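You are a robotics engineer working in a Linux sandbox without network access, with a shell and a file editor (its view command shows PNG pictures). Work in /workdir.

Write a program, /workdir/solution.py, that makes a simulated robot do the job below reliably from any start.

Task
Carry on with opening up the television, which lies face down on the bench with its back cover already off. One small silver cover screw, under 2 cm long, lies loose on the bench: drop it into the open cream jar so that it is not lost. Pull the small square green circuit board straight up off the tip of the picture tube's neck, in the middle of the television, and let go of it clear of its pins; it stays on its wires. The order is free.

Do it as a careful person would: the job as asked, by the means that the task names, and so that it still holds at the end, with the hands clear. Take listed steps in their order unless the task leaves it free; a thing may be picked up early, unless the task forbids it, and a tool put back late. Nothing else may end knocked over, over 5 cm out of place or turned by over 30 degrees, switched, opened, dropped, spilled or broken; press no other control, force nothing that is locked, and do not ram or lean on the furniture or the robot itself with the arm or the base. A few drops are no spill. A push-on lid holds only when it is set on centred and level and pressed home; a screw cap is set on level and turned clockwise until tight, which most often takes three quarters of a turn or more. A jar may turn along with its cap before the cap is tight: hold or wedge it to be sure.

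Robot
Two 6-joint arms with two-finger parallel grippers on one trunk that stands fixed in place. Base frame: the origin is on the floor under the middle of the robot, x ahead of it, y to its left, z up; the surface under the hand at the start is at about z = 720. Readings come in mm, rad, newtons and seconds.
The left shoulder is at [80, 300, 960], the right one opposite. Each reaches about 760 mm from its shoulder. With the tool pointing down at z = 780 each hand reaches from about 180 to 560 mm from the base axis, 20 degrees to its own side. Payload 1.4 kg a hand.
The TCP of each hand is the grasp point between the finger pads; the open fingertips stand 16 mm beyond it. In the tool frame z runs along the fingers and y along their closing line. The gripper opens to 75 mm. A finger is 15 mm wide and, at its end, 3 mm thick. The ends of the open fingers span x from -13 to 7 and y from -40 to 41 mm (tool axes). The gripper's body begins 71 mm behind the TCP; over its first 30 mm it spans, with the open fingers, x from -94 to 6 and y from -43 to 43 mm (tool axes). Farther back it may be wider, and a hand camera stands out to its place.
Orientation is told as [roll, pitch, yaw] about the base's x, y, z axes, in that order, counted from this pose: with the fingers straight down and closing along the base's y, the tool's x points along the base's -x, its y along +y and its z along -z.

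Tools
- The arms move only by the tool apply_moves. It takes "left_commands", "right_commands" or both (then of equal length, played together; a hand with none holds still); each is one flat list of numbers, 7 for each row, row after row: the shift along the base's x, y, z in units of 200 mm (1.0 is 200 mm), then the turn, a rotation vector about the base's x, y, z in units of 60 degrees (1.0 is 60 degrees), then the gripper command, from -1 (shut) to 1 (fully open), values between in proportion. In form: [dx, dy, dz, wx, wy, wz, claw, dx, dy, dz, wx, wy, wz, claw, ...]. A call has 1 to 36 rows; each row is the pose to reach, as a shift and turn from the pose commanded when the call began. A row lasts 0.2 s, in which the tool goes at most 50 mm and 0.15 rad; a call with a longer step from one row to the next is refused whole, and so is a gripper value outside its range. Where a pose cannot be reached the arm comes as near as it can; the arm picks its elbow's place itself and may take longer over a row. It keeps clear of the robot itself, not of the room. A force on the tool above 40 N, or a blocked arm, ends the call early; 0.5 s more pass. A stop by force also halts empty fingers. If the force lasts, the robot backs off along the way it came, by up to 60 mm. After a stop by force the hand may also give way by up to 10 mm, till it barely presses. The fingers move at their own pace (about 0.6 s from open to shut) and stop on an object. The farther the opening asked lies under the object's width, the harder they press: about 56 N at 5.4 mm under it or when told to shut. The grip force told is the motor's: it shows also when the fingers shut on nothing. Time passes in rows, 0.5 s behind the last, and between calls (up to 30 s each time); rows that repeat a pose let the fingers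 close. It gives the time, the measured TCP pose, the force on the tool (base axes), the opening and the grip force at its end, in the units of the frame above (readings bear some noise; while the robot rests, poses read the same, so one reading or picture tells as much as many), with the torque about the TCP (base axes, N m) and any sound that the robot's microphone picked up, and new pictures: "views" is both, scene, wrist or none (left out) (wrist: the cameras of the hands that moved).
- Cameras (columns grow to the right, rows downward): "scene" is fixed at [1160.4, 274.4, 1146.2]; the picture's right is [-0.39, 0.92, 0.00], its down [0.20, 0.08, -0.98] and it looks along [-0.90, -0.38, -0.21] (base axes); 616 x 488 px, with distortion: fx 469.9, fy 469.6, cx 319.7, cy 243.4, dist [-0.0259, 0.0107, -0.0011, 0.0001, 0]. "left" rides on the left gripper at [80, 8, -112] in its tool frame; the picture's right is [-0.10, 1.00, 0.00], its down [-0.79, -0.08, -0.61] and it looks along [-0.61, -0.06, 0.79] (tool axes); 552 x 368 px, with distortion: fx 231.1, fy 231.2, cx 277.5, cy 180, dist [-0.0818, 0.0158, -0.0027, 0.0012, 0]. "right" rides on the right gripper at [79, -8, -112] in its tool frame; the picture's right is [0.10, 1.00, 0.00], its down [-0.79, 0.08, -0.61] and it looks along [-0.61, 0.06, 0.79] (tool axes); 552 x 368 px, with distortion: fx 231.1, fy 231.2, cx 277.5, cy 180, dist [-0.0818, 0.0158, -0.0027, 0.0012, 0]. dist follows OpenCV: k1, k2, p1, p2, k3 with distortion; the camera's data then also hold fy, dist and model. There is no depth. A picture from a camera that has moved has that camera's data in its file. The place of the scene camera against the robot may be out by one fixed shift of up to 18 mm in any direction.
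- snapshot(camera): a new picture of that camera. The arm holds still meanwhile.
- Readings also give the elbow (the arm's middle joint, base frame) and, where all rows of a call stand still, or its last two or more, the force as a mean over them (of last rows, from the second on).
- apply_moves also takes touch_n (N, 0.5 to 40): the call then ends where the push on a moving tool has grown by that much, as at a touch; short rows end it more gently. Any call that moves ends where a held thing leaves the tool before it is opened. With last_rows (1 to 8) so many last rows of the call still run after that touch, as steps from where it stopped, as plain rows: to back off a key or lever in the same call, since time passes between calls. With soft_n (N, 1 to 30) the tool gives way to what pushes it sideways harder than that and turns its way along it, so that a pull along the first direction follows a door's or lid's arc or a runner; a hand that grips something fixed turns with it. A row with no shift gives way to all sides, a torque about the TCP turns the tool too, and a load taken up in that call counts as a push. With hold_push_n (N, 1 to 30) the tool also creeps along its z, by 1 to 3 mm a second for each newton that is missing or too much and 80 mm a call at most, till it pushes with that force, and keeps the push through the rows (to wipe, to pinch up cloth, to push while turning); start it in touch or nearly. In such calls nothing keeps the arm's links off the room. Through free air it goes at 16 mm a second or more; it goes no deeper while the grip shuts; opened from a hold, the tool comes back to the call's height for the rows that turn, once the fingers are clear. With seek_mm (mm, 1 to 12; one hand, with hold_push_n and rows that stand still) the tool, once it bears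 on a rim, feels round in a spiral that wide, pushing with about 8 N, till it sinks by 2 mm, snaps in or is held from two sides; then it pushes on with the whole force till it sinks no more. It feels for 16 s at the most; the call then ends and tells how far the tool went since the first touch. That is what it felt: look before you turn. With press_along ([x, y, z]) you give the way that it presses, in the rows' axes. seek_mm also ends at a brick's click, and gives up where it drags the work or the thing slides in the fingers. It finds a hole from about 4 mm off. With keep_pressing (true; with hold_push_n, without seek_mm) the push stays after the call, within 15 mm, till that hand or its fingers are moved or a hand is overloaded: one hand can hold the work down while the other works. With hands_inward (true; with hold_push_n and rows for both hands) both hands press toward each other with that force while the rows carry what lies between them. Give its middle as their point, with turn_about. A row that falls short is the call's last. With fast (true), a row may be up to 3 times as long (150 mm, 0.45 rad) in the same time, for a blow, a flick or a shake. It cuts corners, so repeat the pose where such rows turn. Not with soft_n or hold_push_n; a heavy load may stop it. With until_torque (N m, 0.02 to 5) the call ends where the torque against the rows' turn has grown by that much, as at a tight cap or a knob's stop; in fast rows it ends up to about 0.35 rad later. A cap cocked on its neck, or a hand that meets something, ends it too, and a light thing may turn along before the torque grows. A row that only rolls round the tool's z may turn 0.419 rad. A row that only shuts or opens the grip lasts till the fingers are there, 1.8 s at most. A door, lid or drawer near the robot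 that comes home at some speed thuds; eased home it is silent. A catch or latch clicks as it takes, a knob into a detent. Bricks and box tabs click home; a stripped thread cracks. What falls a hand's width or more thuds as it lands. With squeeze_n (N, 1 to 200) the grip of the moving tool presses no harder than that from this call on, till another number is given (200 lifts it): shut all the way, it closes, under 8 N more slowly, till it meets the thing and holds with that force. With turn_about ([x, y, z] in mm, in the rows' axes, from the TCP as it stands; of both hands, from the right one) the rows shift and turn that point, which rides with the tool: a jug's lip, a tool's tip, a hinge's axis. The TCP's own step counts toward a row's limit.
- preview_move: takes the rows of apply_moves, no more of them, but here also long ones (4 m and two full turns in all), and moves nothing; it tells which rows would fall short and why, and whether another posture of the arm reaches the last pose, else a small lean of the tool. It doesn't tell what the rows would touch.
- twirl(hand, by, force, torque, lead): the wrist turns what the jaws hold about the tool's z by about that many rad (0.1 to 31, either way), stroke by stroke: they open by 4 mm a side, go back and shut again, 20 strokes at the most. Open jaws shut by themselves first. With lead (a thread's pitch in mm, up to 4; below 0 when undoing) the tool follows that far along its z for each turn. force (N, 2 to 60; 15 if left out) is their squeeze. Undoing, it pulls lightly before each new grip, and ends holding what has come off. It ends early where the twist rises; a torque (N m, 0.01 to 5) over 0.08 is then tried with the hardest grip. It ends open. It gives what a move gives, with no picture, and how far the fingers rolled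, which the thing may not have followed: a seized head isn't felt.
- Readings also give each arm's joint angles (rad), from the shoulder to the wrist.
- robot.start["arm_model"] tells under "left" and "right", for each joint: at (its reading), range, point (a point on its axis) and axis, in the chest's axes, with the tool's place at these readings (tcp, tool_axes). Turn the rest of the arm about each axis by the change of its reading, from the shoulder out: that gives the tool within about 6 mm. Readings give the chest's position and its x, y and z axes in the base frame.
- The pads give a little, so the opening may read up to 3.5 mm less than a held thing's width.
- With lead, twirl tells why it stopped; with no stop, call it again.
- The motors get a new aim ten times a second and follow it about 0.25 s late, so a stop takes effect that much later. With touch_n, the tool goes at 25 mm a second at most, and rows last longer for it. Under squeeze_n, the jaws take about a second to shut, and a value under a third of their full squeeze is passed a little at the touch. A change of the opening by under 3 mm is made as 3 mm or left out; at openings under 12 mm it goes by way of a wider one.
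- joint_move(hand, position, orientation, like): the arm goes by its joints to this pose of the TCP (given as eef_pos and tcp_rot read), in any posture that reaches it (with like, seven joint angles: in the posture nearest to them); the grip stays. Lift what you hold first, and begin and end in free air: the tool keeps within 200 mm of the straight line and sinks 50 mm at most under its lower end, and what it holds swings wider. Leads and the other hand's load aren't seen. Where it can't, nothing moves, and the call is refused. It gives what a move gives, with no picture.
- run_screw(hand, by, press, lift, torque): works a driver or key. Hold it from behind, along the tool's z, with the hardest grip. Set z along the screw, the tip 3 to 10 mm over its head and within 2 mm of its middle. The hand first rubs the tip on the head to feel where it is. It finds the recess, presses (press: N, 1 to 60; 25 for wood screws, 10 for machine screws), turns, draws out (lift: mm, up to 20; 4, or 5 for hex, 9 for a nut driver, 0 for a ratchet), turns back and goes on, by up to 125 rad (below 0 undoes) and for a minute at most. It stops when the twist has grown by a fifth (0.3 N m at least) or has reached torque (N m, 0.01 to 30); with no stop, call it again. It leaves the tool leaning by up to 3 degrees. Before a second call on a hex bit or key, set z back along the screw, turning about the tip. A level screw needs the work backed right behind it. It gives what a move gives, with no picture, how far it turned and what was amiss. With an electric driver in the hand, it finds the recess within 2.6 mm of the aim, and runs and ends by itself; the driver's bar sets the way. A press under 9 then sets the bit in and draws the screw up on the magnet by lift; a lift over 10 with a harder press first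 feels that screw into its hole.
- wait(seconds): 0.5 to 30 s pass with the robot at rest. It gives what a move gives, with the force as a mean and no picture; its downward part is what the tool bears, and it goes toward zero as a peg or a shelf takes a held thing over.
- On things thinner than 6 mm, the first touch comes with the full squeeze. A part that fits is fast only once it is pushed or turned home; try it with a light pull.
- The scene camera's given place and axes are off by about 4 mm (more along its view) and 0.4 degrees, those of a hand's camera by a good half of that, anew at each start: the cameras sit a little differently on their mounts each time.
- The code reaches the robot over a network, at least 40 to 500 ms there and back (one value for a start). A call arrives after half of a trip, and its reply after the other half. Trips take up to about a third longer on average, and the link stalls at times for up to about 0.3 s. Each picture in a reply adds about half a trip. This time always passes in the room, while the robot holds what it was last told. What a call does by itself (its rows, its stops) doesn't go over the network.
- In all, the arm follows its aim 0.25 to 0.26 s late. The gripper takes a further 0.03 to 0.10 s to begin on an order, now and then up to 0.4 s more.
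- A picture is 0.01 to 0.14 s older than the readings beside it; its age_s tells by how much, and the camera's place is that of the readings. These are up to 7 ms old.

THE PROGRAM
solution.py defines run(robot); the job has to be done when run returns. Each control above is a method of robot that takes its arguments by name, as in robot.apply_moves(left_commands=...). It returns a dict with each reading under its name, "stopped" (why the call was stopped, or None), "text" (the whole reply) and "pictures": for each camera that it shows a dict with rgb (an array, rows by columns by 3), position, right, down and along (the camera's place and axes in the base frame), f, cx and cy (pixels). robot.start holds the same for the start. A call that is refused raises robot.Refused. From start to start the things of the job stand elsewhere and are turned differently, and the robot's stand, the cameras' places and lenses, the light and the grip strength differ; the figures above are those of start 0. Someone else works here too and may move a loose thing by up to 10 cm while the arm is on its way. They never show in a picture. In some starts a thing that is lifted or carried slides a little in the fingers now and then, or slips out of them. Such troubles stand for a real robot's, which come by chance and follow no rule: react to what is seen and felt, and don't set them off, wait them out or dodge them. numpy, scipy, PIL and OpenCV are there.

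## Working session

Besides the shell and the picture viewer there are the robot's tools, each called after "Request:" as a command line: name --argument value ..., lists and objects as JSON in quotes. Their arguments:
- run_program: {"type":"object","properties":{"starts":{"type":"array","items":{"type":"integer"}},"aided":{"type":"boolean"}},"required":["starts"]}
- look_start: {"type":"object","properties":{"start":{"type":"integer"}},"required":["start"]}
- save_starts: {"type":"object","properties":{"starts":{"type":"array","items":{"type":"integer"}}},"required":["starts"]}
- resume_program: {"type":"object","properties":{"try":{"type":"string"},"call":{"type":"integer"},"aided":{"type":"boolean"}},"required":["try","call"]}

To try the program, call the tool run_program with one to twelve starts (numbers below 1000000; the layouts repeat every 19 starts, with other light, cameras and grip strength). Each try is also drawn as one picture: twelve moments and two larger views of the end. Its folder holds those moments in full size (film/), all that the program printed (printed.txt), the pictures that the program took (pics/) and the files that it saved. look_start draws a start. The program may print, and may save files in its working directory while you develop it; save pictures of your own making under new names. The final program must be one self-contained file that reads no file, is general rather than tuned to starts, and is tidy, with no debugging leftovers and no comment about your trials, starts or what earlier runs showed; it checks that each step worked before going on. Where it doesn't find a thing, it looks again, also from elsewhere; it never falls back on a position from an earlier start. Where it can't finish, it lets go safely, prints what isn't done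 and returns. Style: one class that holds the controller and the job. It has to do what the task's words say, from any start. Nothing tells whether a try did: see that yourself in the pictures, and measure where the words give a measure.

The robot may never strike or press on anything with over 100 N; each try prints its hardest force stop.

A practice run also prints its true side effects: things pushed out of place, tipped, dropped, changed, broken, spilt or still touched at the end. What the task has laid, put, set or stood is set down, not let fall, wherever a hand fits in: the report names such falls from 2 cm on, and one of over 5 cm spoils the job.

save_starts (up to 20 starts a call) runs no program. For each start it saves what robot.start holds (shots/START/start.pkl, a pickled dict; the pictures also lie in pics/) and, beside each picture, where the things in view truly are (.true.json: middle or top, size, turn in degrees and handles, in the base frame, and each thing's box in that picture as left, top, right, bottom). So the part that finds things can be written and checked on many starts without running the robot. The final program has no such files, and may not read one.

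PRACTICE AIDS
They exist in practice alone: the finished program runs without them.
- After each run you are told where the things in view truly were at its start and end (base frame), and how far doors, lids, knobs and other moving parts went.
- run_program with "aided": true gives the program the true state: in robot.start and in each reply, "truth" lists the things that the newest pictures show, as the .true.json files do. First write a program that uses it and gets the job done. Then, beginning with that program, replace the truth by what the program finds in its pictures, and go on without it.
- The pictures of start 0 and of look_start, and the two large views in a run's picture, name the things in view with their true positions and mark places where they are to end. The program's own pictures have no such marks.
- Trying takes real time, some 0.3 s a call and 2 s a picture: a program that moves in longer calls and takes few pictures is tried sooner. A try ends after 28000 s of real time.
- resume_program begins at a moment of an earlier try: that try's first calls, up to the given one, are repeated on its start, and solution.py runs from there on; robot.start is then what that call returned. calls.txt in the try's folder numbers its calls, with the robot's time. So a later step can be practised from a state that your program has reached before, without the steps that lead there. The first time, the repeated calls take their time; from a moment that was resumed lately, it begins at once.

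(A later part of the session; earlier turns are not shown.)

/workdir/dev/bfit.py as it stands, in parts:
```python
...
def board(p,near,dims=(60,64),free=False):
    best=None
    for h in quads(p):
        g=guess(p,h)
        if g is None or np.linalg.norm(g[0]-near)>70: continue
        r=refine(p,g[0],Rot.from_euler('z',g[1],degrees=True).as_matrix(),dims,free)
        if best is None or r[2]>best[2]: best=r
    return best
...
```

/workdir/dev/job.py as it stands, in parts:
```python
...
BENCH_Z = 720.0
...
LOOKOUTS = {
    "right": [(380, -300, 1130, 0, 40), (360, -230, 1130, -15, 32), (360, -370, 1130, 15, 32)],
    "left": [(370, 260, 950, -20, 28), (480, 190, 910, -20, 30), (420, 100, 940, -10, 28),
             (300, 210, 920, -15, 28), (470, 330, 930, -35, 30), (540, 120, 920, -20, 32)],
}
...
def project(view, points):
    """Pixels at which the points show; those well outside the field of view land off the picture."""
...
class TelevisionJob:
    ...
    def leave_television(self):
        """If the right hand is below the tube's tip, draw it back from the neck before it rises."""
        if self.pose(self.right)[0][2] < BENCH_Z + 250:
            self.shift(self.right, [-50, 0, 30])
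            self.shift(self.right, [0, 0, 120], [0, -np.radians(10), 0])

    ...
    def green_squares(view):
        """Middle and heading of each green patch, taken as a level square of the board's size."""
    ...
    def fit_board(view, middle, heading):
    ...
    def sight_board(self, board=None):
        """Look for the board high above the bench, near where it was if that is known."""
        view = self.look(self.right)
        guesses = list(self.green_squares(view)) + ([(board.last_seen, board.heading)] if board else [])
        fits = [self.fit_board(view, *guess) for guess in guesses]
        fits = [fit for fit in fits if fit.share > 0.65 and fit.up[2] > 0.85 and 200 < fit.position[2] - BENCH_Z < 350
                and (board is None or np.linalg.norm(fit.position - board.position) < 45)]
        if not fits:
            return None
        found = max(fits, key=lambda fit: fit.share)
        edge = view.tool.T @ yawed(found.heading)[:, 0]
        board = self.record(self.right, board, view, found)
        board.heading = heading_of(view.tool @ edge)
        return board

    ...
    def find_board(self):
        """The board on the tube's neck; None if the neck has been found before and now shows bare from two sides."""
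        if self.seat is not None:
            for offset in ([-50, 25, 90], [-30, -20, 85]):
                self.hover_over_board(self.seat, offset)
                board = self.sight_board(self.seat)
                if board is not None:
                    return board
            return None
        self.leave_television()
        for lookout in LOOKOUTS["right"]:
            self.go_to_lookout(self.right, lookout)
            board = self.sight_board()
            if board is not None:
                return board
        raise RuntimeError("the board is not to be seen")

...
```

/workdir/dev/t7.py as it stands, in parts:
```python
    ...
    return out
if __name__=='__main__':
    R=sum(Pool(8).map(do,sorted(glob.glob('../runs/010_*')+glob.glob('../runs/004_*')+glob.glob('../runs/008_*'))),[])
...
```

Request:
run_program --starts '[195,3807,19008,57009,95011,190012,380013,570014,760005,950008,833,264871]'

```text
start 195: the program ran to its end; ended at 169 s after 83 calls; force stops 0; side effects: none; picture: runs/022_start195/film.png
truly, at the start (base frame, mm): cover screw middle [650.0, 85.0, 728.0], turned -45.0 degrees; screw jar top [451.0, 123.0, 724.0], turned -17.0 degrees; tube neck board middle [577.0, -305.0, 987.0], turned -104.0 degrees; cross-head screwdriver middle [299.0, -213.0, 733.0], turned 69.0 degrees; tube television middle [597.0, -310.0, 878.0], turned -104.0 degrees; cream plastic jar middle [451.0, 123.0, 761.0], turned -17.0 degrees; neck board wires middle [657.0, -335.0, 979.0]; glue tube middle [257.0, -546.0, 734.0], turned -70.0 degrees; jar lid middle [672.0, 247.0, 727.0], turned -135.0 degrees; red battery middle [321.0, -577.0, 725.0], turned 28.0 degrees; long circuit board middle [209.0, -568.0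, 731.0], turned 168.0 degrees; insulating tape roll middle [374.0, -635.0, 729.0], turned -135.0 degrees; broken circuit board middle [170.0, -597.0, 736.0], turned 37.0 degrees; terminal circuit board middle [87.0, -512.0, 731.0], turned -41.0 degrees
truly, at the end (base frame, mm): cover screw middle [451.0, 95.0, 727.0], turned -139.0 degrees; screw jar top [451.0, 123.0, 724.0], turned -17.0 degrees; tube neck board middle [656.0, -173.0, 853.0], turned -140.0 degrees; cream plastic jar middle [451.0, 123.0, 761.0], turned -17.0 degrees; neck board wires middle [682.0, -272.0, 933.0]; jar lid middle [672.0, 247.0, 727.0], turned -135.0 degrees; tube television middle [597.0, -310.0, 878.0], turned -104.0 degrees
truly, parts that move: yellow notebook cover turns from 0 (shut) to 180 (open) degrees: -0 at the start, -0 to -0 on the way, -0 at the end; blue notebook cover turns from 0 (shut) to 180 (open) degrees: -0 at the start, -0 to -0 on the way, -0 at the end; timer second key slides from 0 (shut) to 2 (open) mm: -0 at the start, -0 to -0 on the way, -0 at the end

start 3807: the program ran to its end; ended at 137 s after 86 calls; force stops 0; side effects: none; picture: runs/022_start3807/film.png
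truly, at the start (base frame, mm): cover screw middle [580.0, 156.0, 728.0], turned -45.0 degrees; screw jar top [423.0, 255.0, 724.0], turned -107.0 degrees; tube neck board middle [507.0, -234.0, 987.0], turned -104.0 degrees; cream plastic jar middle [423.0, 255.0, 761.0], turned -107.0 degrees; cross-head screwdriver middle [229.0, -143.0, 733.0], turned 69.0 degrees; tube television middle [526.0, -239.0, 878.0], turned -104.0 degrees; glue tube middle [186.0, -475.0, 734.0], turned -70.0 degrees; jar lid middle [601.0, 318.0, 727.0], turned -135.0 degrees; red battery middle [250.0, -507.0, 725.0], turned 28.0 degrees; neck board wires middle [586.0, -264.0, 979.0]; long circuit board middle [139.0, -498.0, 731.0], turned 168.0 degrees; insulating tape roll middle [303.0, -564.0, 729.0], turned -135.0 degrees; paper tape roll middle [239.0, -574.0, 726.0], turned -115.0 degrees; hot-melt glue stick middle [116.0, -517.0, 725.0], turned 108.0 degrees; broken circuit board middle [99.0, -527.0, 736.0], turned 37.0 degrees; terminal circuit board middle [17.0, -442.0, 731.0], turned -41.0 degrees
truly, at the end (base frame, mm): cover screw middle [413.0, 262.0, 727.0], turned -148.0 degrees; screw jar top [423.0, 255.0, 724.0], turned -107.0 degrees; tube neck board middle [586.0, -101.0, 852.0], turned -142.0 degrees; cream plastic jar middle [423.0, 255.0, 761.0], turned -107.0 degrees; neck board wires middle [612.0, -200.0, 933.0]; jar lid middle [601.0, 318.0, 727.0], turned -135.0 degrees; tube television middle [526.0, -239.0, 878.0], turned -104.0 degrees; blue mains tester middle [700.0, 183.0, 727.0], turned -132.0 degrees; cross-head screwdriver middle [229.0, -143.0, 733.0], turned 69.0 degrees
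truly, parts that move: yellow notebook cover turns from 0 (shut) to 180 (open) degrees: -0 at the start, -0 to -0 on the way, -0 at the end; blue notebook cover turns from 0 (shut) to 180 (open) degrees: -0 at the start, -0 to -0 on the way, -0 at the end

start 19008: the program ran to its end; ended at 160 s after 86 calls; force stops 0; side effects: none; picture: runs/022_start19008/film.png
truly, at the start (base frame, mm): cover screw middle [650.0, 85.0, 728.0], turned -45.0 degrees; screw jar top [462.0, 111.0, 724.0], turned 19.0 degrees; tube neck board middle [577.0, -305.0, 987.0], turned -104.0 degrees; cross-head screwdriver middle [299.0, -213.0, 733.0], turned 69.0 degrees; tube television middle [597.0, -310.0, 878.0], turned -104.0 degrees; cream plastic jar middle [462.0, 111.0, 761.0], turned 19.0 degrees; neck board wires middle [657.0, -335.0, 979.0]; jar lid middle [672.0, 247.0, 727.0], turned -135.0 degrees; glue tube middle [257.0, -546.0, 734.0], turned -70.0 degrees; red battery middle [321.0, -577.0, 725.0], turned 28.0 degrees; long circuit board middle [209.0, -568.0, 731.0], turned 168.0 degrees; insulating tape roll middle [374.0, -635.0, 729.0], turned -135.0 degrees; terminal circuit board middle [87.0, -512.0, 731.0], turned -41.0 degrees; broken circuit board middle [170.0, -597.0, 736.0], turned 37.0 degrees
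truly, at the end (base frame, mm): cover screw middle [475.0, 103.0, 727.0], turned -126.0 degrees; screw jar top [462.0, 111.0, 724.0], turned 19.0 degrees; tube neck board middle [655.0, -173.0, 853.0], turned -139.0 degrees; cream plastic jar middle [462.0, 111.0, 761.0], turned 19.0 degrees; jar lid middle [672.0, 247.0, 727.0], turned -135.0 degrees; neck board wires middle [683.0, -272.0, 933.0]; tube television middle [597.0, -310.0, 878.0], turned -104.0 degrees
truly, parts that move: yellow notebook cover turns from 0 (shut) to 180 (open) degrees: -0 at the start, -0 to -0 on the way, -0 at the end; blue notebook cover turns from 0 (shut) to 180 (open) degrees: -0 at the start, -0 to -0 on the way, -0 at the end; timer minute key slides from 0 (shut) to 2 (open) mm: -0 at the start, -0 to -0 on the way, -0 at the end; timer second key slides from 0 (shut) to 2 (open) mm: -0 at the start, -0 to -0 on the way, -0 at the end; timer start key slides from 0 (shut) to 2 (open) mm: -0 at the start, -0 to -0 on the way, -0 at the end

start 57009: the program ran to its end; ended at 139 s after 86 calls; force stops 0; side effects: none; picture: runs/022_start57009/film.png
truly, at the start (base frame, mm): cover screw middle [580.0, 85.0, 728.0], turned -45.0 degrees; screw jar top [472.0, 223.0, 724.0], turned 82.0 degrees; tube neck board middle [507.0, -305.0, 987.0], turned -104.0 degrees; cream plastic jar middle [472.0, 223.0, 761.0], turned 82.0 degrees; cross-head screwdriver middle [229.0, -213.0, 733.0], turned 69.0 degrees; tube television middle [526.0, -310.0, 878.0], turned -104.0 degrees; jar lid middle [601.0, 247.0, 727.0], turned -135.0 degrees; neck board wires middle [586.0, -335.0, 979.0]; glue tube middle [186.0, -546.0, 734.0], turned -70.0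 degrees; red battery middle [250.0, -577.0, 725.0], turned 28.0 degrees; long circuit board middle [139.0, -568.0, 731.0], turned 168.0 degrees; insulating tape roll middle [303.0, -635.0, 729.0], turned -135.0 degrees; terminal circuit board middle [17.0, -512.0, 731.0], turned -41.0 degrees; blue mains tester middle [700.0, 113.0, 727.0], turned -132.0 degrees; broken circuit board middle [99.0, -597.0, 736.0], turned 37.0 degrees
truly, at the end (base frame, mm): cover screw middle [461.0, 229.0, 727.0], turned -56.0 degrees; screw jar top [472.0, 223.0, 724.0], turned 82.0 degrees; tube neck board middle [600.0, -169.0, 849.0], turned -148.0 degrees; cream plastic jar middle [472.0, 223.0, 761.0], turned 82.0 degrees; neck board wires middle [616.0, -269.0, 933.0]; jar lid middle [601.0, 247.0, 727.0], turned -135.0 degrees; tube television middle [526.0, -310.0, 878.0], turned -104.0 degrees; blue mains tester middle [700.0, 113.0, 727.0], turned -132.0 degrees
truly, parts that move: yellow notebook cover turns from 0 (shut) to 180 (open) degrees: -0 at the start, -0 to -0 on the way, -0 at the end; blue notebook cover turns from 0 (shut) to 180 (open) degrees: -0 at the start, -0 to -0 on the way, -0 at the end

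start 95011: the program ran to its end; ended at 133 s after 86 calls; force stops 0; side effects: none; picture: runs/022_start95011/film.png
truly, at the start (base frame, mm): cover screw middle [615.0, 120.0, 728.0], turned -45.0 degrees; screw jar top [507.0, 235.0, 724.0], turned 8.0 degrees; tube neck board middle [542.0, -270.0, 987.0], turned -104.0 degrees; tube television middle [561.0, -274.0, 878.0], turned -104.0 degrees; cream plastic jar middle [507.0, 235.0, 761.0], turned 8.0 degrees; cross-head screwdriver middle [264.0, -178.0, 733.0], turned 69.0 degrees; neck board wires middle [621.0, -299.0, 979.0]; jar lid middle [636.0, 283.0, 727.0], turned -135.0 degrees; insulating tape roll middle [339.0, -599.0, 729.0], turned -135.0 degrees; long circuit board middle [174.0, -533.0, 731.0], turned 168.0 degrees; broken circuit board middle [135.0, -562.0, 736.0], turned 37.0 degrees; terminal circuit board middle [52.0, -477.0, 731.0], turned -41.0 degrees; blue mains tester middle [735.0, 148.0, 727.0], turned -132.0 degrees
truly, at the end (base frame, mm): cover screw middle [511.0, 245.0, 727.0], turned -27.0 degrees; screw jar top [507.0, 235.0, 724.0], turned 8.0 degrees; tube neck board middle [633.0, -134.0, 850.0], turned -146.0 degrees; cream plastic jar middle [507.0, 235.0, 761.0], turned 8.0 degrees; neck board wires middle [652.0, -233.0, 933.0]; jar lid middle [636.0, 283.0, 727.0], turned -135.0 degrees; tube television middle [561.0, -274.0, 878.0], turned -104.0 degrees
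truly, parts that move: yellow notebook cover turns from 0 (shut) to 180 (open) degrees: -0 at the start, -0 to -0 on the way, -0 at the end; blue notebook cover turns from 0 (shut) to 180 (open) degrees: -0 at the start, -0 to -0 on the way, -0 at the end

start 190012: the program ran to its end; ended at 138 s after 85 calls; force stops 0; side effects: none; picture: runs/022_start190012/film.png
truly, at the start (base frame, mm): cover screw middle [615.0, 49.0, 728.0], turned -45.0 degrees; screw jar top [407.0, 93.0, 724.0], turned -77.0 degrees; tube neck board middle [542.0, -340.0, 987.0], turned -104.0 degrees; tube television middle [561.0, -345.0, 878.0], turned -104.0 degrees; cross-head screwdriver middle [264.0, -249.0, 733.0], turned 69.0 degrees; cream plastic jar middle [407.0, 93.0, 761.0], turned -77.0 degrees; neck board wires middle [621.0, -370.0, 979.0]; jar lid middle [636.0, 212.0, 727.0], turned -135.0 degrees; amber lighter middle [174.0, -437.0, 725.0], turned 71.0 degrees; charger circuit board middle [188.0, -552.0, 730.0], turned -160.0 degrees; glue tube middle [222.0, -581.0, 734.0], turned -70.0 degrees; hot-melt glue stick middle [151.0, -623.0, 725.0], turned 108.0 degrees; blue mains tester middle [735.0, 77.0, 727.0], turned -132.0 degrees
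truly, at the end (base frame, mm): cover screw middle [407.0, 83.0, 727.0], turned -11.0 degrees; screw jar top [407.0, 93.0, 724.0], turned -77.0 degrees; tube neck board middle [626.0, -206.0, 852.0], turned -145.0 degrees; cream plastic jar middle [407.0, 93.0, 761.0], turned -77.0 degrees; neck board wires middle [648.0, -306.0, 933.0]; jar lid middle [636.0, 212.0, 727.0], turned -135.0 degrees; tube television middle [561.0, -345.0, 878.0], turned -104.0 degrees; cross-head screwdriver middle [264.0, -249.0, 733.0], turned 69.0 degrees
truly, parts that move: yellow notebook cover turns from 0 (shut) to 180 (open) degrees: -0 at the start, -0 to -0 on the way, -0 at the end; blue notebook cover turns from 0 (shut) to 180 (open) degrees: -0 at the start, -0 to -0 on the way, -0 at the end

start 380013: the program ran to its end; ended at 139 s after 85 calls; force stops 0; side effects: none; picture: runs/022_start380013/film.png
truly, at the start (base frame, mm): cover screw middle [580.0, 156.0, 728.0], turned -45.0 degrees; screw jar top [455.0, 288.0, 724.0], turned -79.0 degrees; tube neck board middle [507.0, -234.0, 987.0], turned -104.0 degrees; cream plastic jar middle [455.0, 288.0, 761.0], turned -79.0 degrees; cross-head screwdriver middle [229.0, -143.0, 733.0], turned 69.0 degrees; tube television middle [526.0, -239.0, 878.0], turned -104.0 degrees; jar lid middle [601.0, 318.0, 727.0], turned -135.0 degrees; glue tube middle [186.0, -475.0, 734.0], turned -70.0 degrees; red battery middle [250.0, -507.0, 725.0], turned 28.0 degrees; neck board wires middle [586.0, -264.0, 979.0]; long circuit board middle [139.0, -498.0, 731.0], turned 168.0 degrees; insulating tape roll middle [303.0, -564.0, 729.0], turned -135.0 degrees; paper tape roll middle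 [239.0, -574.0, 726.0], turned -115.0 degrees; terminal circuit board middle [17.0, -442.0, 731.0], turned -41.0 degrees; blue mains tester middle [700.0, 183.0, 727.0], turned -132.0 degrees
truly, at the end (base frame, mm): cover screw middle [445.0, 315.0, 727.0], turned -163.0 degrees; screw jar top [455.0, 288.0, 724.0], turned -79.0 degrees; tube neck board middle [574.0, -105.0, 855.0], turned -138.0 degrees; cream plastic jar middle [455.0, 288.0, 761.0], turned -79.0 degrees; neck board wires middle [607.0, -203.0, 933.0]; jar lid middle [601.0, 318.0, 727.0], turned -135.0 degrees; tube television middle [526.0, -239.0, 878.0], turned -104.0 degrees; blue mains tester middle [700.0, 183.0, 727.0], turned -132.0 degrees
truly, parts that move: yellow notebook cover turns from 0 (shut) to 180 (open) degrees: -0 at the start, -0 to -0 on the way, -0 at the end; blue notebook cover turns from 0 (shut) to 180 (open) degrees: -0 at the start, -0 to -0 on the way, -0 at the end
right hand: a pose is out of reach

start 570014: the program ran to its end; ended at 152 s after 85 calls; force stops 0; side effects: none; picture: runs/022_start570014/film.png
truly, at the start (base frame, mm): cover screw middle [580.0, 14.0, 728.0], turned -45.0 degrees; screw jar top [450.0, 141.0, 724.0], turned -134.0 degrees; tube neck board middle [507.0, -376.0, 987.0], turned -104.0 degrees; cross-head screwdriver middle [229.0, -284.0, 733.0], turned 69.0 degrees; cream plastic jar middle [450.0, 141.0, 761.0], turned -134.0 degrees; tube television middle [526.0, -381.0, 878.0], turned -104.0 degrees; jar lid middle [601.0, 177.0, 727.0], turned -135.0 degrees; amber lighter middle [139.0, -472.0, 725.0], turned 71.0 degrees; neck board wires middle [586.0, -405.0, 979.0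]; charger circuit board middle [153.0, -587.0, 730.0], turned -160.0 degrees; glue tube middle [186.0, -616.0, 734.0], turned -70.0 degrees; red battery middle [250.0, -648.0, 725.0], turned 28.0 degrees; glue tube cap middle [130.0, -637.0, 745.0], turned -70.0 degrees; long circuit board middle [139.0, -639.0, 731.0], turned 168.0 degrees; blue mains tester middle [700.0, 42.0, 727.0], turned -132.0 degrees; terminal circuit board middle [17.0, -583.0, 731.0], turned -41.0 degrees
truly, at the end (base frame, mm): cover screw middle [458.0, 140.0, 727.0], turned -82.0 degrees; screw jar top [450.0, 141.0, 724.0], turned -134.0 degrees; tube neck board middle [591.0, -242.0, 852.0], turned -144.0 degrees; cream plastic jar middle [450.0, 141.0, 761.0], turned -134.0 degrees; neck board wires middle [614.0, -342.0, 933.0]; jar lid middle [601.0, 177.0, 727.0], turned -135.0 degrees; tube television middle [526.0, -381.0, 878.0], turned -104.0 degrees; cross-head screwdriver middle [229.0, -284.0, 733.0], turned 69.0 degrees
truly, parts that move: yellow notebook cover turns from 0 (shut) to 180 (open) degrees: -0 at the start, -0 to -0 on the way, -0 at the end; blue notebook cover turns from 0 (shut) to 180 (open) degrees: -0 at the start, -0 to -0 on the way, -0 at the end

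start 760005: the program ran to its end; ended at 143 s after 87 calls; force stops 0; side effects: none; picture: runs/022_start760005/film.png
truly, at the start (base frame, mm): cover screw middle [650.0, 85.0, 728.0], turned -45.0 degrees; screw jar top [451.0, 123.0, 724.0], turned -17.0 degrees; tube neck board middle [577.0, -305.0, 987.0], turned -104.0 degrees; cross-head screwdriver middle [299.0, -213.0, 733.0], turned 69.0 degrees; tube television middle [597.0, -310.0, 878.0], turned -104.0 degrees; cream plastic jar middle [451.0, 123.0, 761.0], turned -17.0 degrees; amber lighter middle [210.0, -402.0, 725.0], turned 71.0 degrees; neck board wires middle [657.0, -335.0, 979.0]; jar lid middle [672.0, 247.0, 727.0], turned -135.0 degrees; glue tube middle [257.0, -546.0, 734.0], turned -70.0 degrees; red battery middle [321.0, -577.0, 725.0], turned 28.0 degrees; long circuit board middle [209.0, -568.0, 731.0], turned 168.0 degrees; insulating tape roll middle [374.0, -635.0, 729.0], turned -135.0 degrees; hot-melt glue stick middle [186.0, -588.0, 725.0], turned 108.0 degrees; broken circuit board middle [170.0, -597.0, 736.0], turned 37.0 degrees; terminal circuit board middle [87.0, -512.0, 731.0], turned -41.0 degrees
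truly, at the end (base frame, mm): cover screw middle [457.0, 120.0, 727.0], turned -55.0 degrees; screw jar top [451.0, 123.0, 724.0], turned -17.0 degrees; tube neck board middle [662.0, -169.0, 851.0], turned -145.0 degrees; cream plastic jar middle [451.0, 123.0, 761.0], turned -17.0 degrees; neck board wires middle [684.0, -268.0, 933.0]; jar lid middle [672.0, 247.0, 727.0], turned -135.0 degrees; tube television middle [597.0, -310.0, 878.0], turned -104.0 degrees; cross-head screwdriver middle [299.0, -213.0, 733.0], turned 69.0 degrees; amber lighter middle [210.0, -402.0, 725.0], turned 71.0 degrees
truly, parts that move: yellow notebook cover turns from 0 (shut) to 180 (open) degrees: -0 at the start, -0 to -0 on the way, -0 at the end; blue notebook cover turns from 0 (shut) to 180 (open) degrees: -0 at the start, -0 to -0 on the way, -0 at the end; timer minute key slides from 0 (shut) to 2 (open) mm: -0 at the start, -0 to -0 on the way, -0 at the end

start 950008: the program ran to its end; ended at 128 s after 83 calls; force stops 0; side effects: none; picture: runs/022_start950008/film.png
truly, at the start (base frame, mm): cover screw middle [650.0, 85.0, 728.0], turned -45.0 degrees; screw jar top [462.0, 111.0, 724.0], turned 19.0 degrees; tube neck board middle [577.0, -305.0, 987.0], turned -104.0 degrees; cross-head screwdriver middle [299.0, -213.0, 733.0], turned 69.0 degrees; tube television middle [597.0, -310.0, 878.0], turned -104.0 degrees; cream plastic jar middle [462.0, 111.0, 761.0], turned 19.0 degrees; amber lighter middle [210.0, -402.0, 725.0], turned 71.0 degrees; neck board wires middle [657.0, -335.0, 979.0]; charger circuit board middle [224.0, -516.0, 730.0], turned -160.0 degrees; jar lid middle [672.0, 247.0, 727.0],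 turned -135.0 degrees; glue tube middle [257.0, -546.0, 734.0], turned -70.0 degrees
truly, at the end (base frame, mm): cover screw middle [477.0, 105.0, 727.0], turned 121.0 degrees; screw jar top [462.0, 111.0, 724.0], turned 19.0 degrees; tube neck board middle [662.0, -167.0, 850.0], turned -144.0 degrees; cream plastic jar middle [462.0, 111.0, 761.0], turned 19.0 degrees; jar lid middle [672.0, 247.0, 727.0], turned -135.0 degrees; neck board wires middle [685.0, -268.0, 933.0]; cross-head screwdriver middle [299.0, -213.0, 733.0], turned 69.0 degrees; tube television middle [597.0, -310.0, 878.0], turned -104.0 degrees; amber lighter middle [210.0, -402.0, 725.0], turned 71.0 degrees
truly, parts that move: yellow notebook cover turns from 0 (shut) to 180 (open) degrees: -0 at the start, -0 to -0 on the way, -0 at the end; blue notebook cover turns from 0 (shut) to 180 (open) degrees: -0 at the start, -0 to -0 on the way, -0 at the end; timer start key slides from 0 (shut) to 2 (open) mm: -0 at the start, -0 to -0 on the way, -0 at the end; timer second key slides from 0 (shut) to 2 (open) mm: -0 at the start, -0 to -0 on the way, -0 at the end; timer minute key slides from 0 (shut) to 2 (open) mm: -0 at the start, -0 to -0 on the way, -0 at the end

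start 833: the program ran to its end; ended at 139 s after 86 calls; force stops 0; side effects: none; picture: runs/022_start833/film.png
truly, at the start (base frame, mm): cover screw middle [650.0, 85.0, 728.0], turned -45.0 degrees; screw jar top [449.0, 141.0, 724.0], turned 24.0 degrees; tube neck board middle [577.0, -305.0, 987.0], turned -104.0 degrees; cross-head screwdriver middle [299.0, -213.0, 733.0], turned 69.0 degrees; cream plastic jar middle [449.0, 141.0, 761.0], turned 24.0 degrees; tube television middle [597.0, -310.0, 878.0], turned -104.0 degrees; neck board wires middle [657.0, -335.0, 979.0]; jar lid middle [672.0, 247.0, 727.0], turned -135.0 degrees; glue tube middle [257.0, -546.0, 734.0], turned -70.0 degrees; red battery middle [321.0, -577.0, 725.0], turned 28.0 degrees; insulating tape roll middle [374.0, -635.0, 729.0], turned -135.0 degrees; broken circuit board middle [170.0, -597.0, 736.0], turned 37.0 degrees; terminal circuit board middle [87.0, -512.0, 731.0], turned -41.0 degrees
truly, at the end (base frame, mm): cover screw middle [457.0, 129.0, 727.0], turned -5.0 degrees; screw jar top [449.0, 141.0, 724.0], turned 24.0 degrees; tube neck board middle [666.0, -169.0, 850.0], turned -145.0 degrees; cream plastic jar middle [449.0, 141.0, 761.0], turned 24.0 degrees; jar lid middle [672.0, 247.0, 727.0], turned -135.0 degrees; neck board wires middle [686.0, -269.0, 933.0]; tube television middle [597.0, -310.0, 878.0], turned -104.0 degrees
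truly, parts that move: yellow notebook cover turns from 0 (shut) to 180 (open) degrees: -0 at the start, -0 to -0 on the way, -0 at the end; blue notebook cover turns from 0 (shut) to 180 (open) degrees: -0 at the start, -0 to -0 on the way, -0 at the end; timer second key slides from 0 (shut) to 2 (open) mm: -0 at the start, -0 to -0 on the way, -0 at the end; timer minute key slides from 0 (shut) to 2 (open) mm: -0 at the start, -0 to -0 on the way, -0 at the end; timer start key slides from 0 (shut) to 2 (open) mm: -0 at the start, -0 to -0 on the way, -0 at the end

start 264871: the program ran to its end; ended at 139 s after 89 calls; force stops 0; side effects: none; picture: runs/022_start264871/film.png
truly, at the start (base frame, mm): cover screw middle [615.0, 120.0, 728.0], turned -45.0 degrees; screw jar top [507.0, 235.0, 724.0], turned 8.0 degrees; tube neck board middle [542.0, -270.0, 987.0], turned -104.0 degrees; tube television middle [561.0, -274.0, 878.0], turned -104.0 degrees; cream plastic jar middle [507.0, 235.0, 761.0], turned 8.0 degrees; cross-head screwdriver middle [264.0, -178.0, 733.0], turned 69.0 degrees; neck board wires middle [621.0, -299.0, 979.0]; jar lid middle [636.0, 283.0, 727.0], turned -135.0 degrees; insulating tape roll middle [339.0, -599.0, 729.0], turned -135.0 degrees; terminal circuit board middle [52.0, -477.0, 731.0], turned -41.0 degrees; blue mains tester middle [735.0, 148.0, 727.0], turned -132.0 degrees
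truly, at the end (base frame, mm): cover screw middle [514.0, 228.0, 727.0], turned -102.0 degrees; screw jar top [507.0, 235.0, 724.0], turned 8.0 degrees; tube neck board middle [613.0, -141.0, 855.0], turned -138.0 degrees; cream plastic jar middle [507.0, 235.0, 761.0], turned 8.0 degrees; neck board wires middle [644.0, -239.0, 933.0]; jar lid middle [636.0, 283.0, 727.0], turned -135.0 degrees; tube television middle [561.0, -274.0, 878.0], turned -104.0 degrees
truly, parts that move: yellow notebook cover turns from 0 (shut) to 180 (open) degrees: -0 at the start, -0 to -0 on the way, -0 at the end; blue notebook cover turns from 0 (shut) to 180 (open) degrees: -0 at the start, -0 to -0 on the way, -0 at the end
```

```bash
cd /workdir; cat runs/022_start380013/calls.txt | head -60 | paste - - - ; ls runs/022_start380013/pics | grep png | tr '\n' ' '; for f in runs/022_start380013/pics/*_right.json; do python3 -c "
import json,sys;j=json.load(open('$f'));print('$f'[-14:],j['position'],j['along'])"; done
```

```text
1 1.3 s apply_moves	2 3.0 s apply_moves	3 5.9 s apply_moves
4 6.1 s snapshot	5 9.1 s apply_moves	6 9.4 s snapshot
7 12.6 s apply_moves	8 12.8 s snapshot	9 14.9 s apply_moves
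10 15.1 s snapshot	11 17.1 s apply_moves	12 17.4 s snapshot
13 19.4 s apply_moves	14 20.9 s apply_moves	15 22.4 s apply_moves
16 23.9 s apply_moves	17 25.1 s apply_moves	18 26.8 s apply_moves
19 28.3 s apply_moves	20 29.9 s apply_moves	21 31.4 s apply_moves
22 32.9 s apply_moves	23 34.7 s apply_moves	24 36.0 s apply_moves
25 39.3 s apply_moves	26 43.4 s apply_moves	27 44.8 s apply_moves
28 46.1 s apply_moves	29 47.4 s apply_moves	30 48.7 s apply_moves
31 50.0 s apply_moves	32 51.3 s apply_moves	33 52.6 s apply_moves
34 53.9 s apply_moves	35 55.3 s apply_moves	36 56.6 s apply_moves
37 57.9 s apply_moves	38 59.2 s apply_moves	39 60.9 s apply_moves
40 62.6 s apply_moves	41 64.0 s apply_moves	42 67.1 s apply_moves
43 69.0 s apply_moves	44 69.2 s snapshot	45 71.1 s apply_moves
46 71.4 s snapshot	47 73.5 s apply_moves	48 76.0 s apply_moves
49 79.1 s apply_moves	50 79.3 s snapshot	51 82.5 s apply_moves
52 82.7 s snapshot	53 85.7 s apply_moves	54 85.9 s snapshot
55 88.1 s apply_moves	56 88.3 s snapshot	57 90.2 s apply_moves
58 91.8 s apply_moves	59 92.0 s snapshot	60 94.1 s apply_moves
000_left.png 000_right.png 000_scene.png 005_right.png 007_right.png 010_right.png 012_right.png 014_right.png 055_right.png 057_right.png 063_left.png 065_left.png 068_left.png 070_left.png 074_left.png 076_left.png 091_left.png 099_left.png 105_left.png 000_right.json [227.8, -307.2, 996.1] [0.6185, 0.0633, -0.7832]
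005_right.json [243.7, -307.7, 1164.7] [0.9758, 0.0578, -0.2111]
007_right.json [252.8, -274.1, 1170.8] [0.9797, 0.1231, -0.1578]
010_right.json [328.4, -200.2, 1142.9] [0.965, -0.1247, -0.2308]
012_right.json [340.6, -227.8, 1125.5] [0.9644, -0.1396, -0.2243]
014_right.json [359.7, -216.2, 1104.9] [0.9661, -0.1557, -0.2061]
055_right.json [327.3, -174.9, 1134.0] [0.96, -0.1579, -0.2313]
057_right.json [339.0, -225.6, 1129.2] [0.9649, -0.1541, -0.2125]
```

View /workdir/runs/022_start380013/film.png

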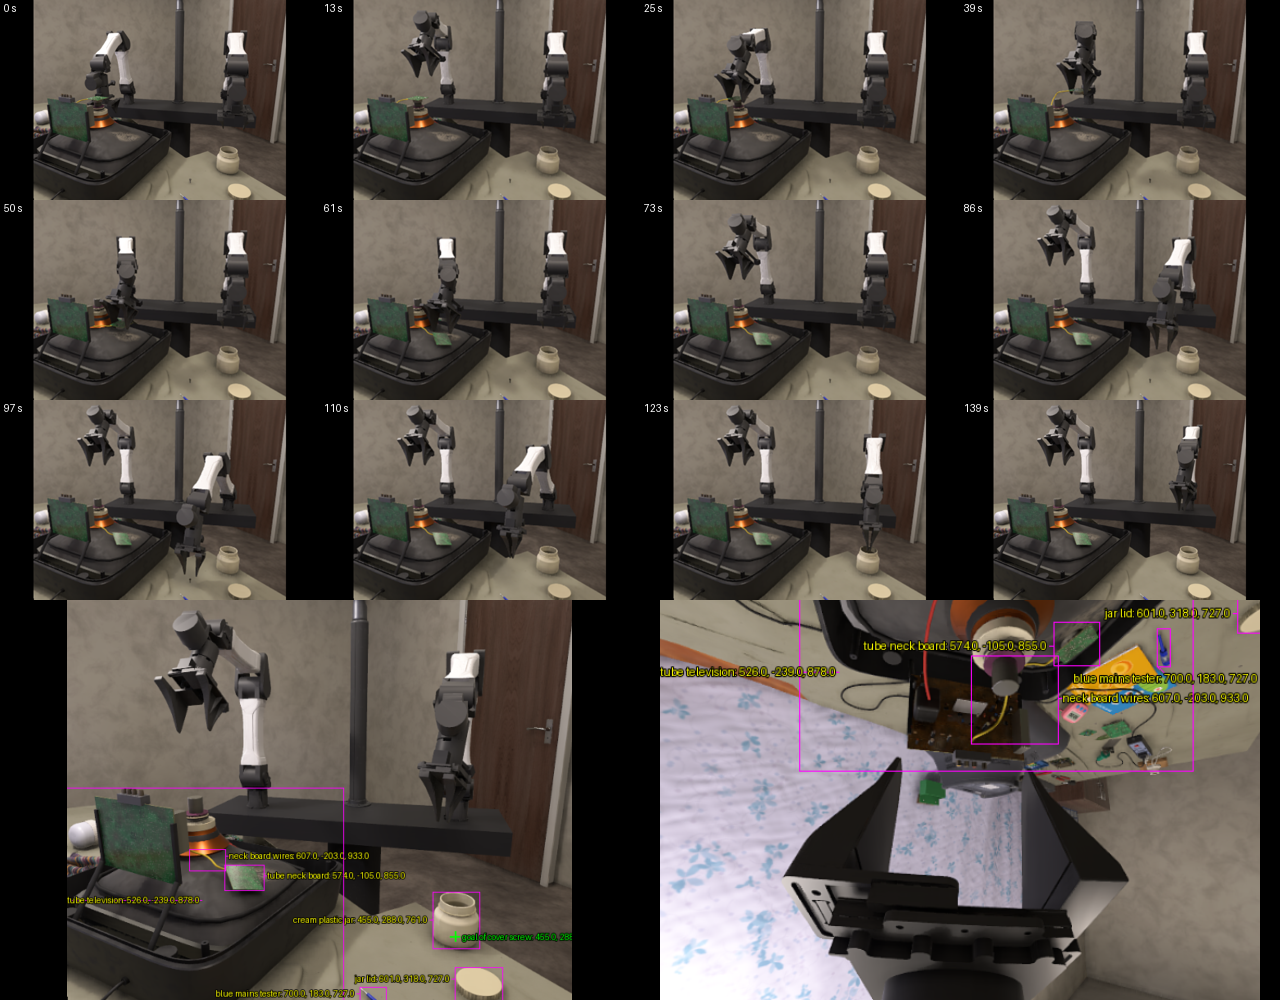

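```bash
cd /workdir/dev; cat > t19.py <<'E'
import glob,json,cv2,numpy as np,os,sys
from job import *
np.set_printoptions(precision=2,suppress=True)
def view(f):
    j=json.load(open(f));rgb=cv2.imread(f[:-5]+'.png')[...,::-1]
    return SimpleNamespace(rgb=rgb,grey=rgb.mean(2),dist=np.array(j['dist'],float),lens=np.array([[j['f'],0,j['cx']],[0,j['fy'],j['cy']],[0,0,1.]]),origin=np.array(j['position']),axes=np.array([j['right'],j['down'],j['along']]))
if __name__=='__main__':
  ims=[]
  for n in('005','007'):
    v=view(f'../runs/022_start380013/pics/{n}_right.json');im=cv2.resize(v.rgb[...,::-1],None,fx=2,fy=2,interpolation=cv2.INTER_CUBIC)
    for g in TelevisionJob.green_squares(v):
        f=TelevisionJob.fit_board(v,*g);print(n,g[0],'%.0f'%g[1],'->',f.position,f.up,'%.0f %.2f'%(f.heading,f.share))
        p=project(v,f.position)[0]*2;cv2.circle(im,tuple(p.astype(int)),4,(0,0,255),1);cv2.putText(im,'%.2f z%.0f'%(f.share,f.position[2]),tuple(p.astype(int)+[8,0]),0,0.5,(0,0,255),1)
    ims.append(im)
  cv2.imwrite('a.png',np.vstack(ims))
E
python3 t19.py
```

```text
005 [712.5   27.92 996.91] 40 -> [894.18 156.03 930.42] [-0.08 -0.35  0.94] 60 1.00
005 [707.12 120.59 907.77] -37 -> [651.54  60.46 942.58] [-0.09 -0.05  0.99] -30 0.89
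005 [ 468.47 -247.03 1052.77] -15 -> [ 510.75 -235.62 1030.25] [-0.1  -0.03  0.99] -16 1.00
007 [715.18  50.09 996.99] 41 -> [882.09 165.48 933.07] [-0.06 -0.35  0.93] 61 1.00
007 [ 474.44 -236.86 1050.62] -13 -> [ 511.12 -230.02 1028.21] [-0.1  -0.04  0.99] -15 1.00
007 [704.54 133.44 908.19] -37 -> [718.26 144.73 901.73] [-0.11 -0.16  0.98] -26 0.78
```

View /workdir/dev/a.png

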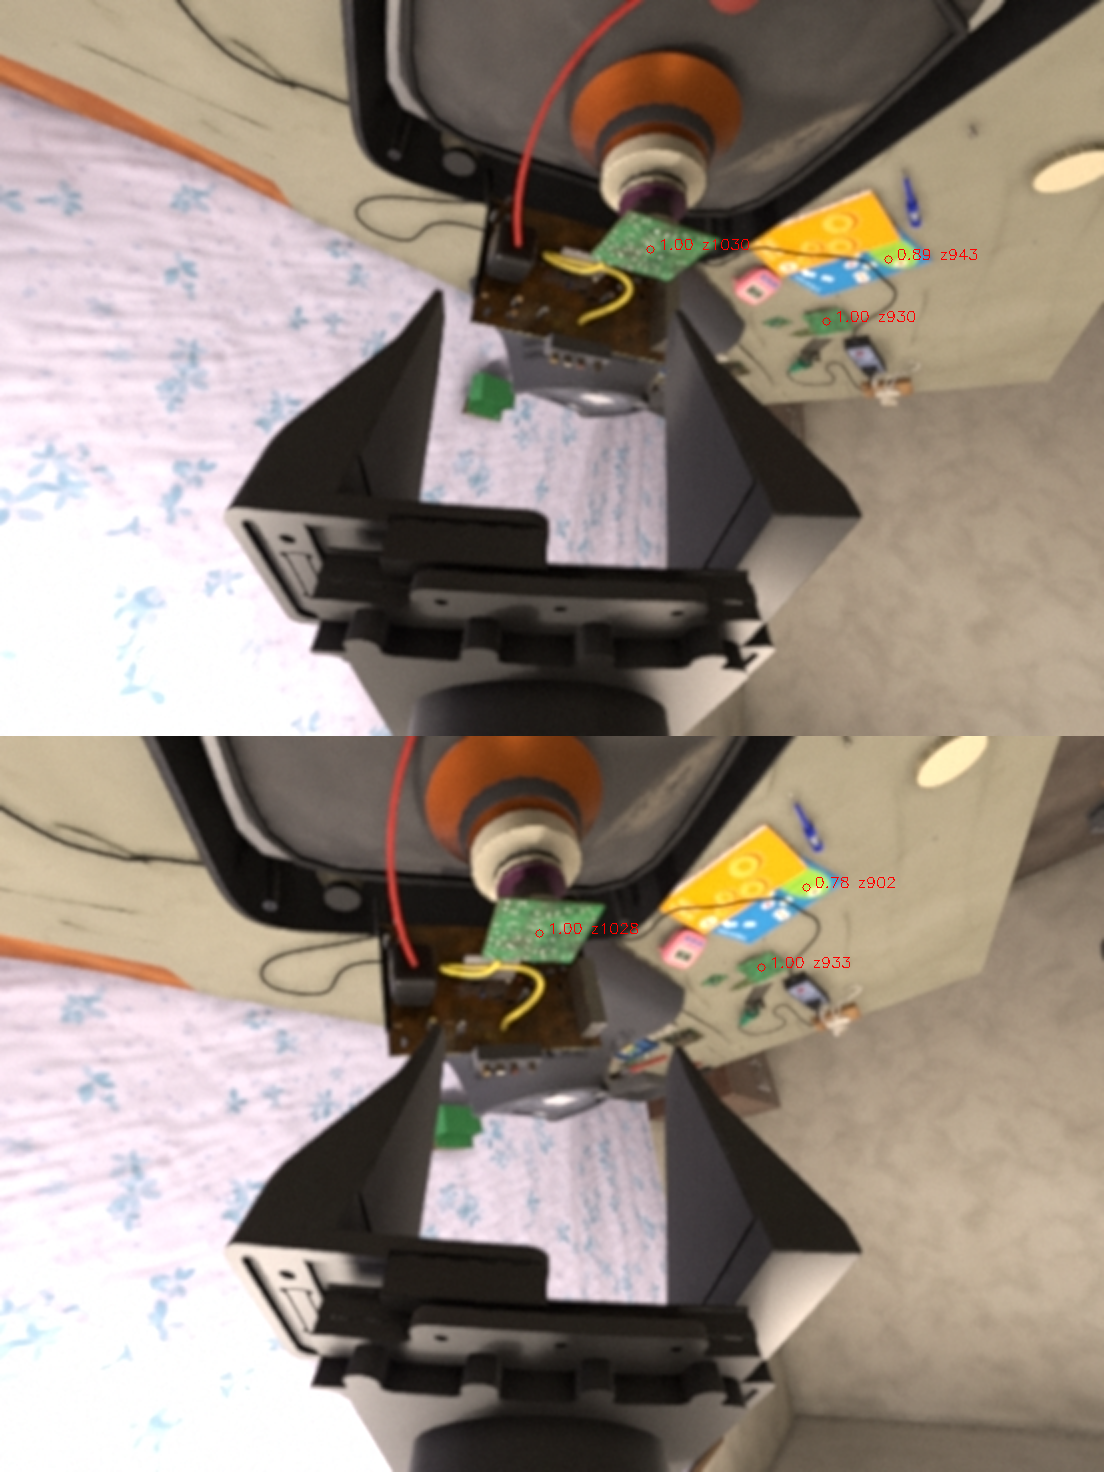

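```bash
cd /workdir/dev; cat > t20.py <<'E'
from t19 import *
from multiprocessing import Pool
def one(run):
    out=[]
    for f in sorted(glob.glob(run+'/pics/*_right.json'))[1:]:
        v=view(f)
        for g in TelevisionJob.green_squares(v):
            ft=TelevisionJob.fit_board(v,*g)
            if ft.share>0.5 and ft.up[2]>0.8 and 150<ft.position[2]-720<400:
                out.append((f[8:-11],np.linalg.norm(ft.position-v.origin),ft.share,ft.position,ft.up[2]))
    return out
if __name__=='__main__':
    runs=sorted(glob.glob('../runs/0[012]*'));runs=[r for r in runs if int(r[8:11])>=9 and int(r[8:11])!=20]
    with Pool(6) as p: A=sum(p.map(one,runs),[])
    real=[a for a in A if a[3][1]<-170 and a[3][0]<660 and a[3][2]>930]
    print(len(runs),len(real),'real range',min(a[1] for a in real),max(a[1] for a in real),'share',np.percentile([a[2] for a in real],[0,2,10,50]),'z',np.percentile([a[3][2] for a in real],[0,2,50,98,100]),'up',min(a[4] for a in real))
    rest=sorted([a for a in A if not any(a is b for b in real)],key=lambda a:a[1])
    print(len(rest))
    for a in rest[:40]: print(a[0],'%.0f %.2f'%a[1:3],a[3].round(),'%.2f'%a[4])
E
OMP_NUM_THREADS=1 python3 t20.py
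```

```text
67 285 real range 165.678054084868 385.5936609476185 share [0.51 0.53 0.92 1.  ] z [ 975.57  982.8   995.22 1102.6  1119.17] up 0.9075846315922456
224
019_start108/pics/012 316 0.67 [570.  -8. 983.] 0.99
019_start108/pics/010 319 0.64 [556. -13. 994.] 0.99
019_start108/pics/056 336 0.64 [566. -11. 995.] 0.99
022_start264871/pics/010 338 0.67 [592. -44. 961.] 0.98
021_start110/pics/057 347 0.66 [585. -11. 982.] 0.99
017_start72/pics/082 366 1.00 [607. -98. 889.] 0.90
017_start72/pics/084 367 1.00 [607. -98. 889.] 0.90
017_start72/pics/087 367 1.00 [608. -98. 889.] 0.91
022_start380013/pics/055 368 1.00 [596. -84. 900.] 0.92
017_start72/pics/079 370 0.92 [605. -98. 883.] 0.90
019_start104/pics/054 372 0.99 [ 602. -166.  882.] 0.86
009_start33/pics/070 373 0.97 [ 605. -233.  871.] 0.91
022_start380013/pics/057 373 0.93 [600. -90. 899.] 0.92
019_start108/pics/053 374 0.99 [604. -80. 895.] 0.90
009_start36/pics/011 376 0.64 [ 800. -256. 1011.] 0.98
018_start74/pics/012 382 0.59 [ 806. -260. 1010.] 0.99
021_start110/pics/010 383 0.66 [609.  20. 959.] 0.99
019_start109/pics/056 383 1.00 [ 604. -239.  870.] 0.91
019_start102/pics/010 389 0.64 [582.  22. 916.] 0.97
009_start34/pics/009 389 0.58 [614.  19. 959.] 0.99
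022_start570014/pics/058 389 0.96 [ 610. -235.  871.] 0.90
009_start30/pics/012 391 0.67 [640.   5. 915.] 0.98
019_start106/pics/012 391 0.64 [641.   5. 916.] 0.98
019_start109/pics/012 392 0.63 [ 627. -104.  925.] 0.97
009_start33/pics/010 393 0.66 [ 605. -118.  946.] 0.97
021_start113/pics/010 395 0.66 [575.  29. 908.] 0.96
022_start95011/pics/010 398 0.67 [623.  -4. 934.] 0.97
021_start112/pics/010 400 0.79 [ 802. -267. 1016.] 0.98
021_start113/pics/012 402 0.64 [595.  42. 893.] 0.96
021_start5003/pics/012 403 0.66 [635. -65. 889.] 0.97
021_start110/pics/054 405 0.63 [644. -88. 879.] 0.89
021_start114/pics/010 406 0.62 [628. -72. 913.] 0.96
022_start264871/pics/060 409 0.64 [635.  -6. 934.] 0.99
019_start109/pics/009 411 0.66 [ 620. -110.  935.] 0.97
011_start61/pics/053 411 0.64 [657. -25. 919.] 0.98
019_start105/pics/012 414 0.61 [635. -53. 884.] 0.97
022_start195/pics/057 414 0.66 [666. -41. 913.] 0.98
009_start26/pics/009 415 0.66 [598.  35. 901.] 0.97
022_start760005/pics/057 417 0.64 [669. -42. 915.] 0.97
011_start62/pics/055 418 0.64 [674. -21. 910.] 0.98
```

```bash
cd /workdir/dev; cat > t21.py <<'E'
from t20 import *
if __name__=='__main__':
    runs=sorted(glob.glob('../runs/0[012]*'));runs=[r for r in runs if int(r[8:11])>=9 and int(r[8:11])!=20]
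    with Pool(6) as p: A=sum(p.map(one,runs),[])
    real=[a for a in A if a[3][1]<-170 and a[3][0]<660 and a[3][2]>930]
    print('odd near')
    for a in real:
        if a[2]<0.9 or a[3][2]>1045: print(a[0],'%.0f %.2f'%a[1:3],a[3].round(),'%.2f'%a[4])
    first=[a for a in A if int(a[0][-3:])<=6]
    r=[a for a in first if any(a is b for b in real)]
    print('first lookout, real',len(r),'range',np.percentile([a[1] for a in r],[0,50,100]),'share',np.percentile([a[2] for a in r],[0,10,50]),'z',np.percentile([a[3][2] for a in r],[0,50,100]))
    for a in sorted(first,key=lambda a:a[1]):
        if not any(a is b for b in real) and a[2]>0.6 and a[3][2]>910: print(a[0],'%.0f %.2f'%a[1:3],a[3].round(),'%.2f'%a[4])
E
OMP_NUM_THREADS=1 python3 t21.py
```

```text
odd near
009_start22/pics/004 350 0.53 [ 588. -351. 1097.] 0.91
009_start26/pics/004 283 0.51 [ 517. -334. 1095.] 0.96
009_start30/pics/004 341 0.57 [ 578. -340. 1097.] 0.92
009_start39/pics/004 278 0.54 [ 517. -330. 1104.] 0.94
010_start41/pics/004 316 0.53 [ 551. -350. 1103.] 0.93
011_start60/pics/004 352 0.59 [ 588. -351. 1095.] 0.93
011_start61/pics/004 294 0.58 [ 533. -340. 1119.] 0.96
014_start64/pics/004 283 0.57 [ 519. -345. 1095.] 0.99
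017_start64/pics/004 282 0.58 [ 517. -345. 1096.] 0.99
017_start64/pics/082 199 0.53 [ 525. -260. 1075.] 0.94
017_start73/pics/007 341 0.54 [ 580. -351. 1098.] 0.95
017_start73/pics/009 344 0.59 [ 583. -351. 1097.] 0.95
017_start73/pics/012 341 0.51 [ 580. -350. 1098.] 0.96
018_start74/pics/005 254 0.54 [ 492. -330. 1105.] 1.00
019_start102/pics/005 282 0.62 [ 517. -332. 1099.] 0.98
019_start106/pics/005 312 0.59 [ 550. -337. 1101.] 0.96
021_start111/pics/005 341 0.51 [ 578. -347. 1097.] 0.95
021_start115/pics/005 261 0.53 [ 498. -332. 1108.] 0.93
021_start116/pics/005 302 0.61 [ 538. -334. 1100.] 0.96
021_start117/pics/005 386 0.59 [ 622. -350. 1090.] 0.92
021_start118/pics/005 322 0.54 [ 562. -340. 1117.] 0.96
021_start400207/pics/005 363 0.55 [ 597. -351. 1081.] 0.93
021_start77123/pics/005 318 0.54 [ 553. -340. 1091.] 0.92
022_start195/pics/005 370 0.55 [ 606. -355. 1094.] 0.92
022_start264871/pics/005 338 0.61 [ 575. -338. 1094.] 0.96
022_start950008/pics/005 371 0.59 [ 602. -354. 1084.] 0.94
022_start95011/pics/005 304 0.54 [ 543. -337. 1102.] 0.94
first lookout, real 88 range [253.73 339.34 385.59] share [0.51 0.54 1.  ] z [ 975.57  998.22 1119.17]
012_start72/pics/004 435 0.62 [ 671. -371. 1093.] 0.83
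017_start72/pics/004 437 0.62 [ 674. -370. 1093.] 0.82
018_start75/pics/005 455 0.74 [ 684. -316. 1042.] 0.87
019_start103/pics/005 466 0.61 [ 699. -353. 1065.] 0.88
011_start62/pics/004 469 0.66 [ 704. -359. 1078.] 0.87
010_start55/pics/005 489 0.76 [ 721. -314. 1045.] 0.88
021_start112/pics/005 491 0.76 [ 724. -317. 1048.] 0.88
019_start104/pics/005 552 0.88 [631.  -3. 921.] 1.00
013_start66/pics/004 560 0.88 [639.   3. 919.] 1.00
014_start66/pics/004 561 0.88 [639.   4. 918.] 1.00
012_start66/pics/004 563 0.89 [642.   6. 917.] 1.00
017_start72/pics/004 578 0.89 [650.  34. 928.] 1.00
012_start72/pics/004 581 0.89 [653.  36. 927.] 1.00
021_start110/pics/005 583 0.88 [652.  37. 930.] 1.00
009_start34/pics/004 589 0.89 [660.  40. 929.] 1.00
022_start380013/pics/005 593 0.89 [652.  60. 943.] 0.99
019_start108/pics/005 830 0.93 [891. 156. 923.] 0.93
022_start380013/pics/005 833 1.00 [894. 156. 930.] 0.94
```

```bash
cd /workdir/dev; python3 - <<'E'
s=open('job.py').read()
def rep(a,b):
    global s
    assert s.count(a)==1,(a,s.count(a))
    s=s.replace(a,b)
rep('''        """Look for the board high above the bench, near where it was if that is known."""
''','''        """Look for the board high above the bench: near where it was if that is known, else plain and close by."""
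''')
rep('''        fits = [fit for fit in fits if fit.share > 0.65 and fit.up[2] > 0.85 and 200 < fit.position[2] - BENCH_Z < 350
                and (board is None or np.linalg.norm(fit.position - board.position) < 45)]
''','''        least_share, around, within = (0.65, board.position, 45) if board else (0.8, view.origin, 500)
        fits = [fit for fit in fits if fit.share > least_share and np.linalg.norm(fit.position - around) < within
                and fit.up[2] > 0.85 and 200 < fit.position[2] - BENCH_Z < 350]
''')
rep('''        self.leave_television()
        for lookout in LOOKOUTS["right"]:
''','''        self.right.things = []
        self.leave_television()
        for lookout in LOOKOUTS["right"]:
''')
open('job.py','w').write(s)
E
awk 'length>120{print FILENAME": "FNR}' job.py; cp job.py job_v5.py; cp job.py ../solution.py; python3 -c "import job"; diff job_v4.py job_v5.py
```

```text
405c405
<         """Look for the board high above the bench, near where it was if that is known."""
---
>         """Look for the board high above the bench: near where it was if that is known, else plain and close by."""
409,410c409,411
<         fits = [fit for fit in fits if fit.share > 0.65 and fit.up[2] > 0.85 and 200 < fit.position[2] - BENCH_Z < 350
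<                 and (board is None or np.linalg.norm(fit.position - board.position) < 45)]
---
>         least_share, around, within = (0.65, board.position, 45) if board else (0.8, view.origin, 500)
>         fits = [fit for fit in fits if fit.share > least_share and np.linalg.norm(fit.position - around) < within
>                 and fit.up[2] > 0.85 and 200 < fit.position[2] - BENCH_Z < 350]
444a446
>         self.right.things = []
```

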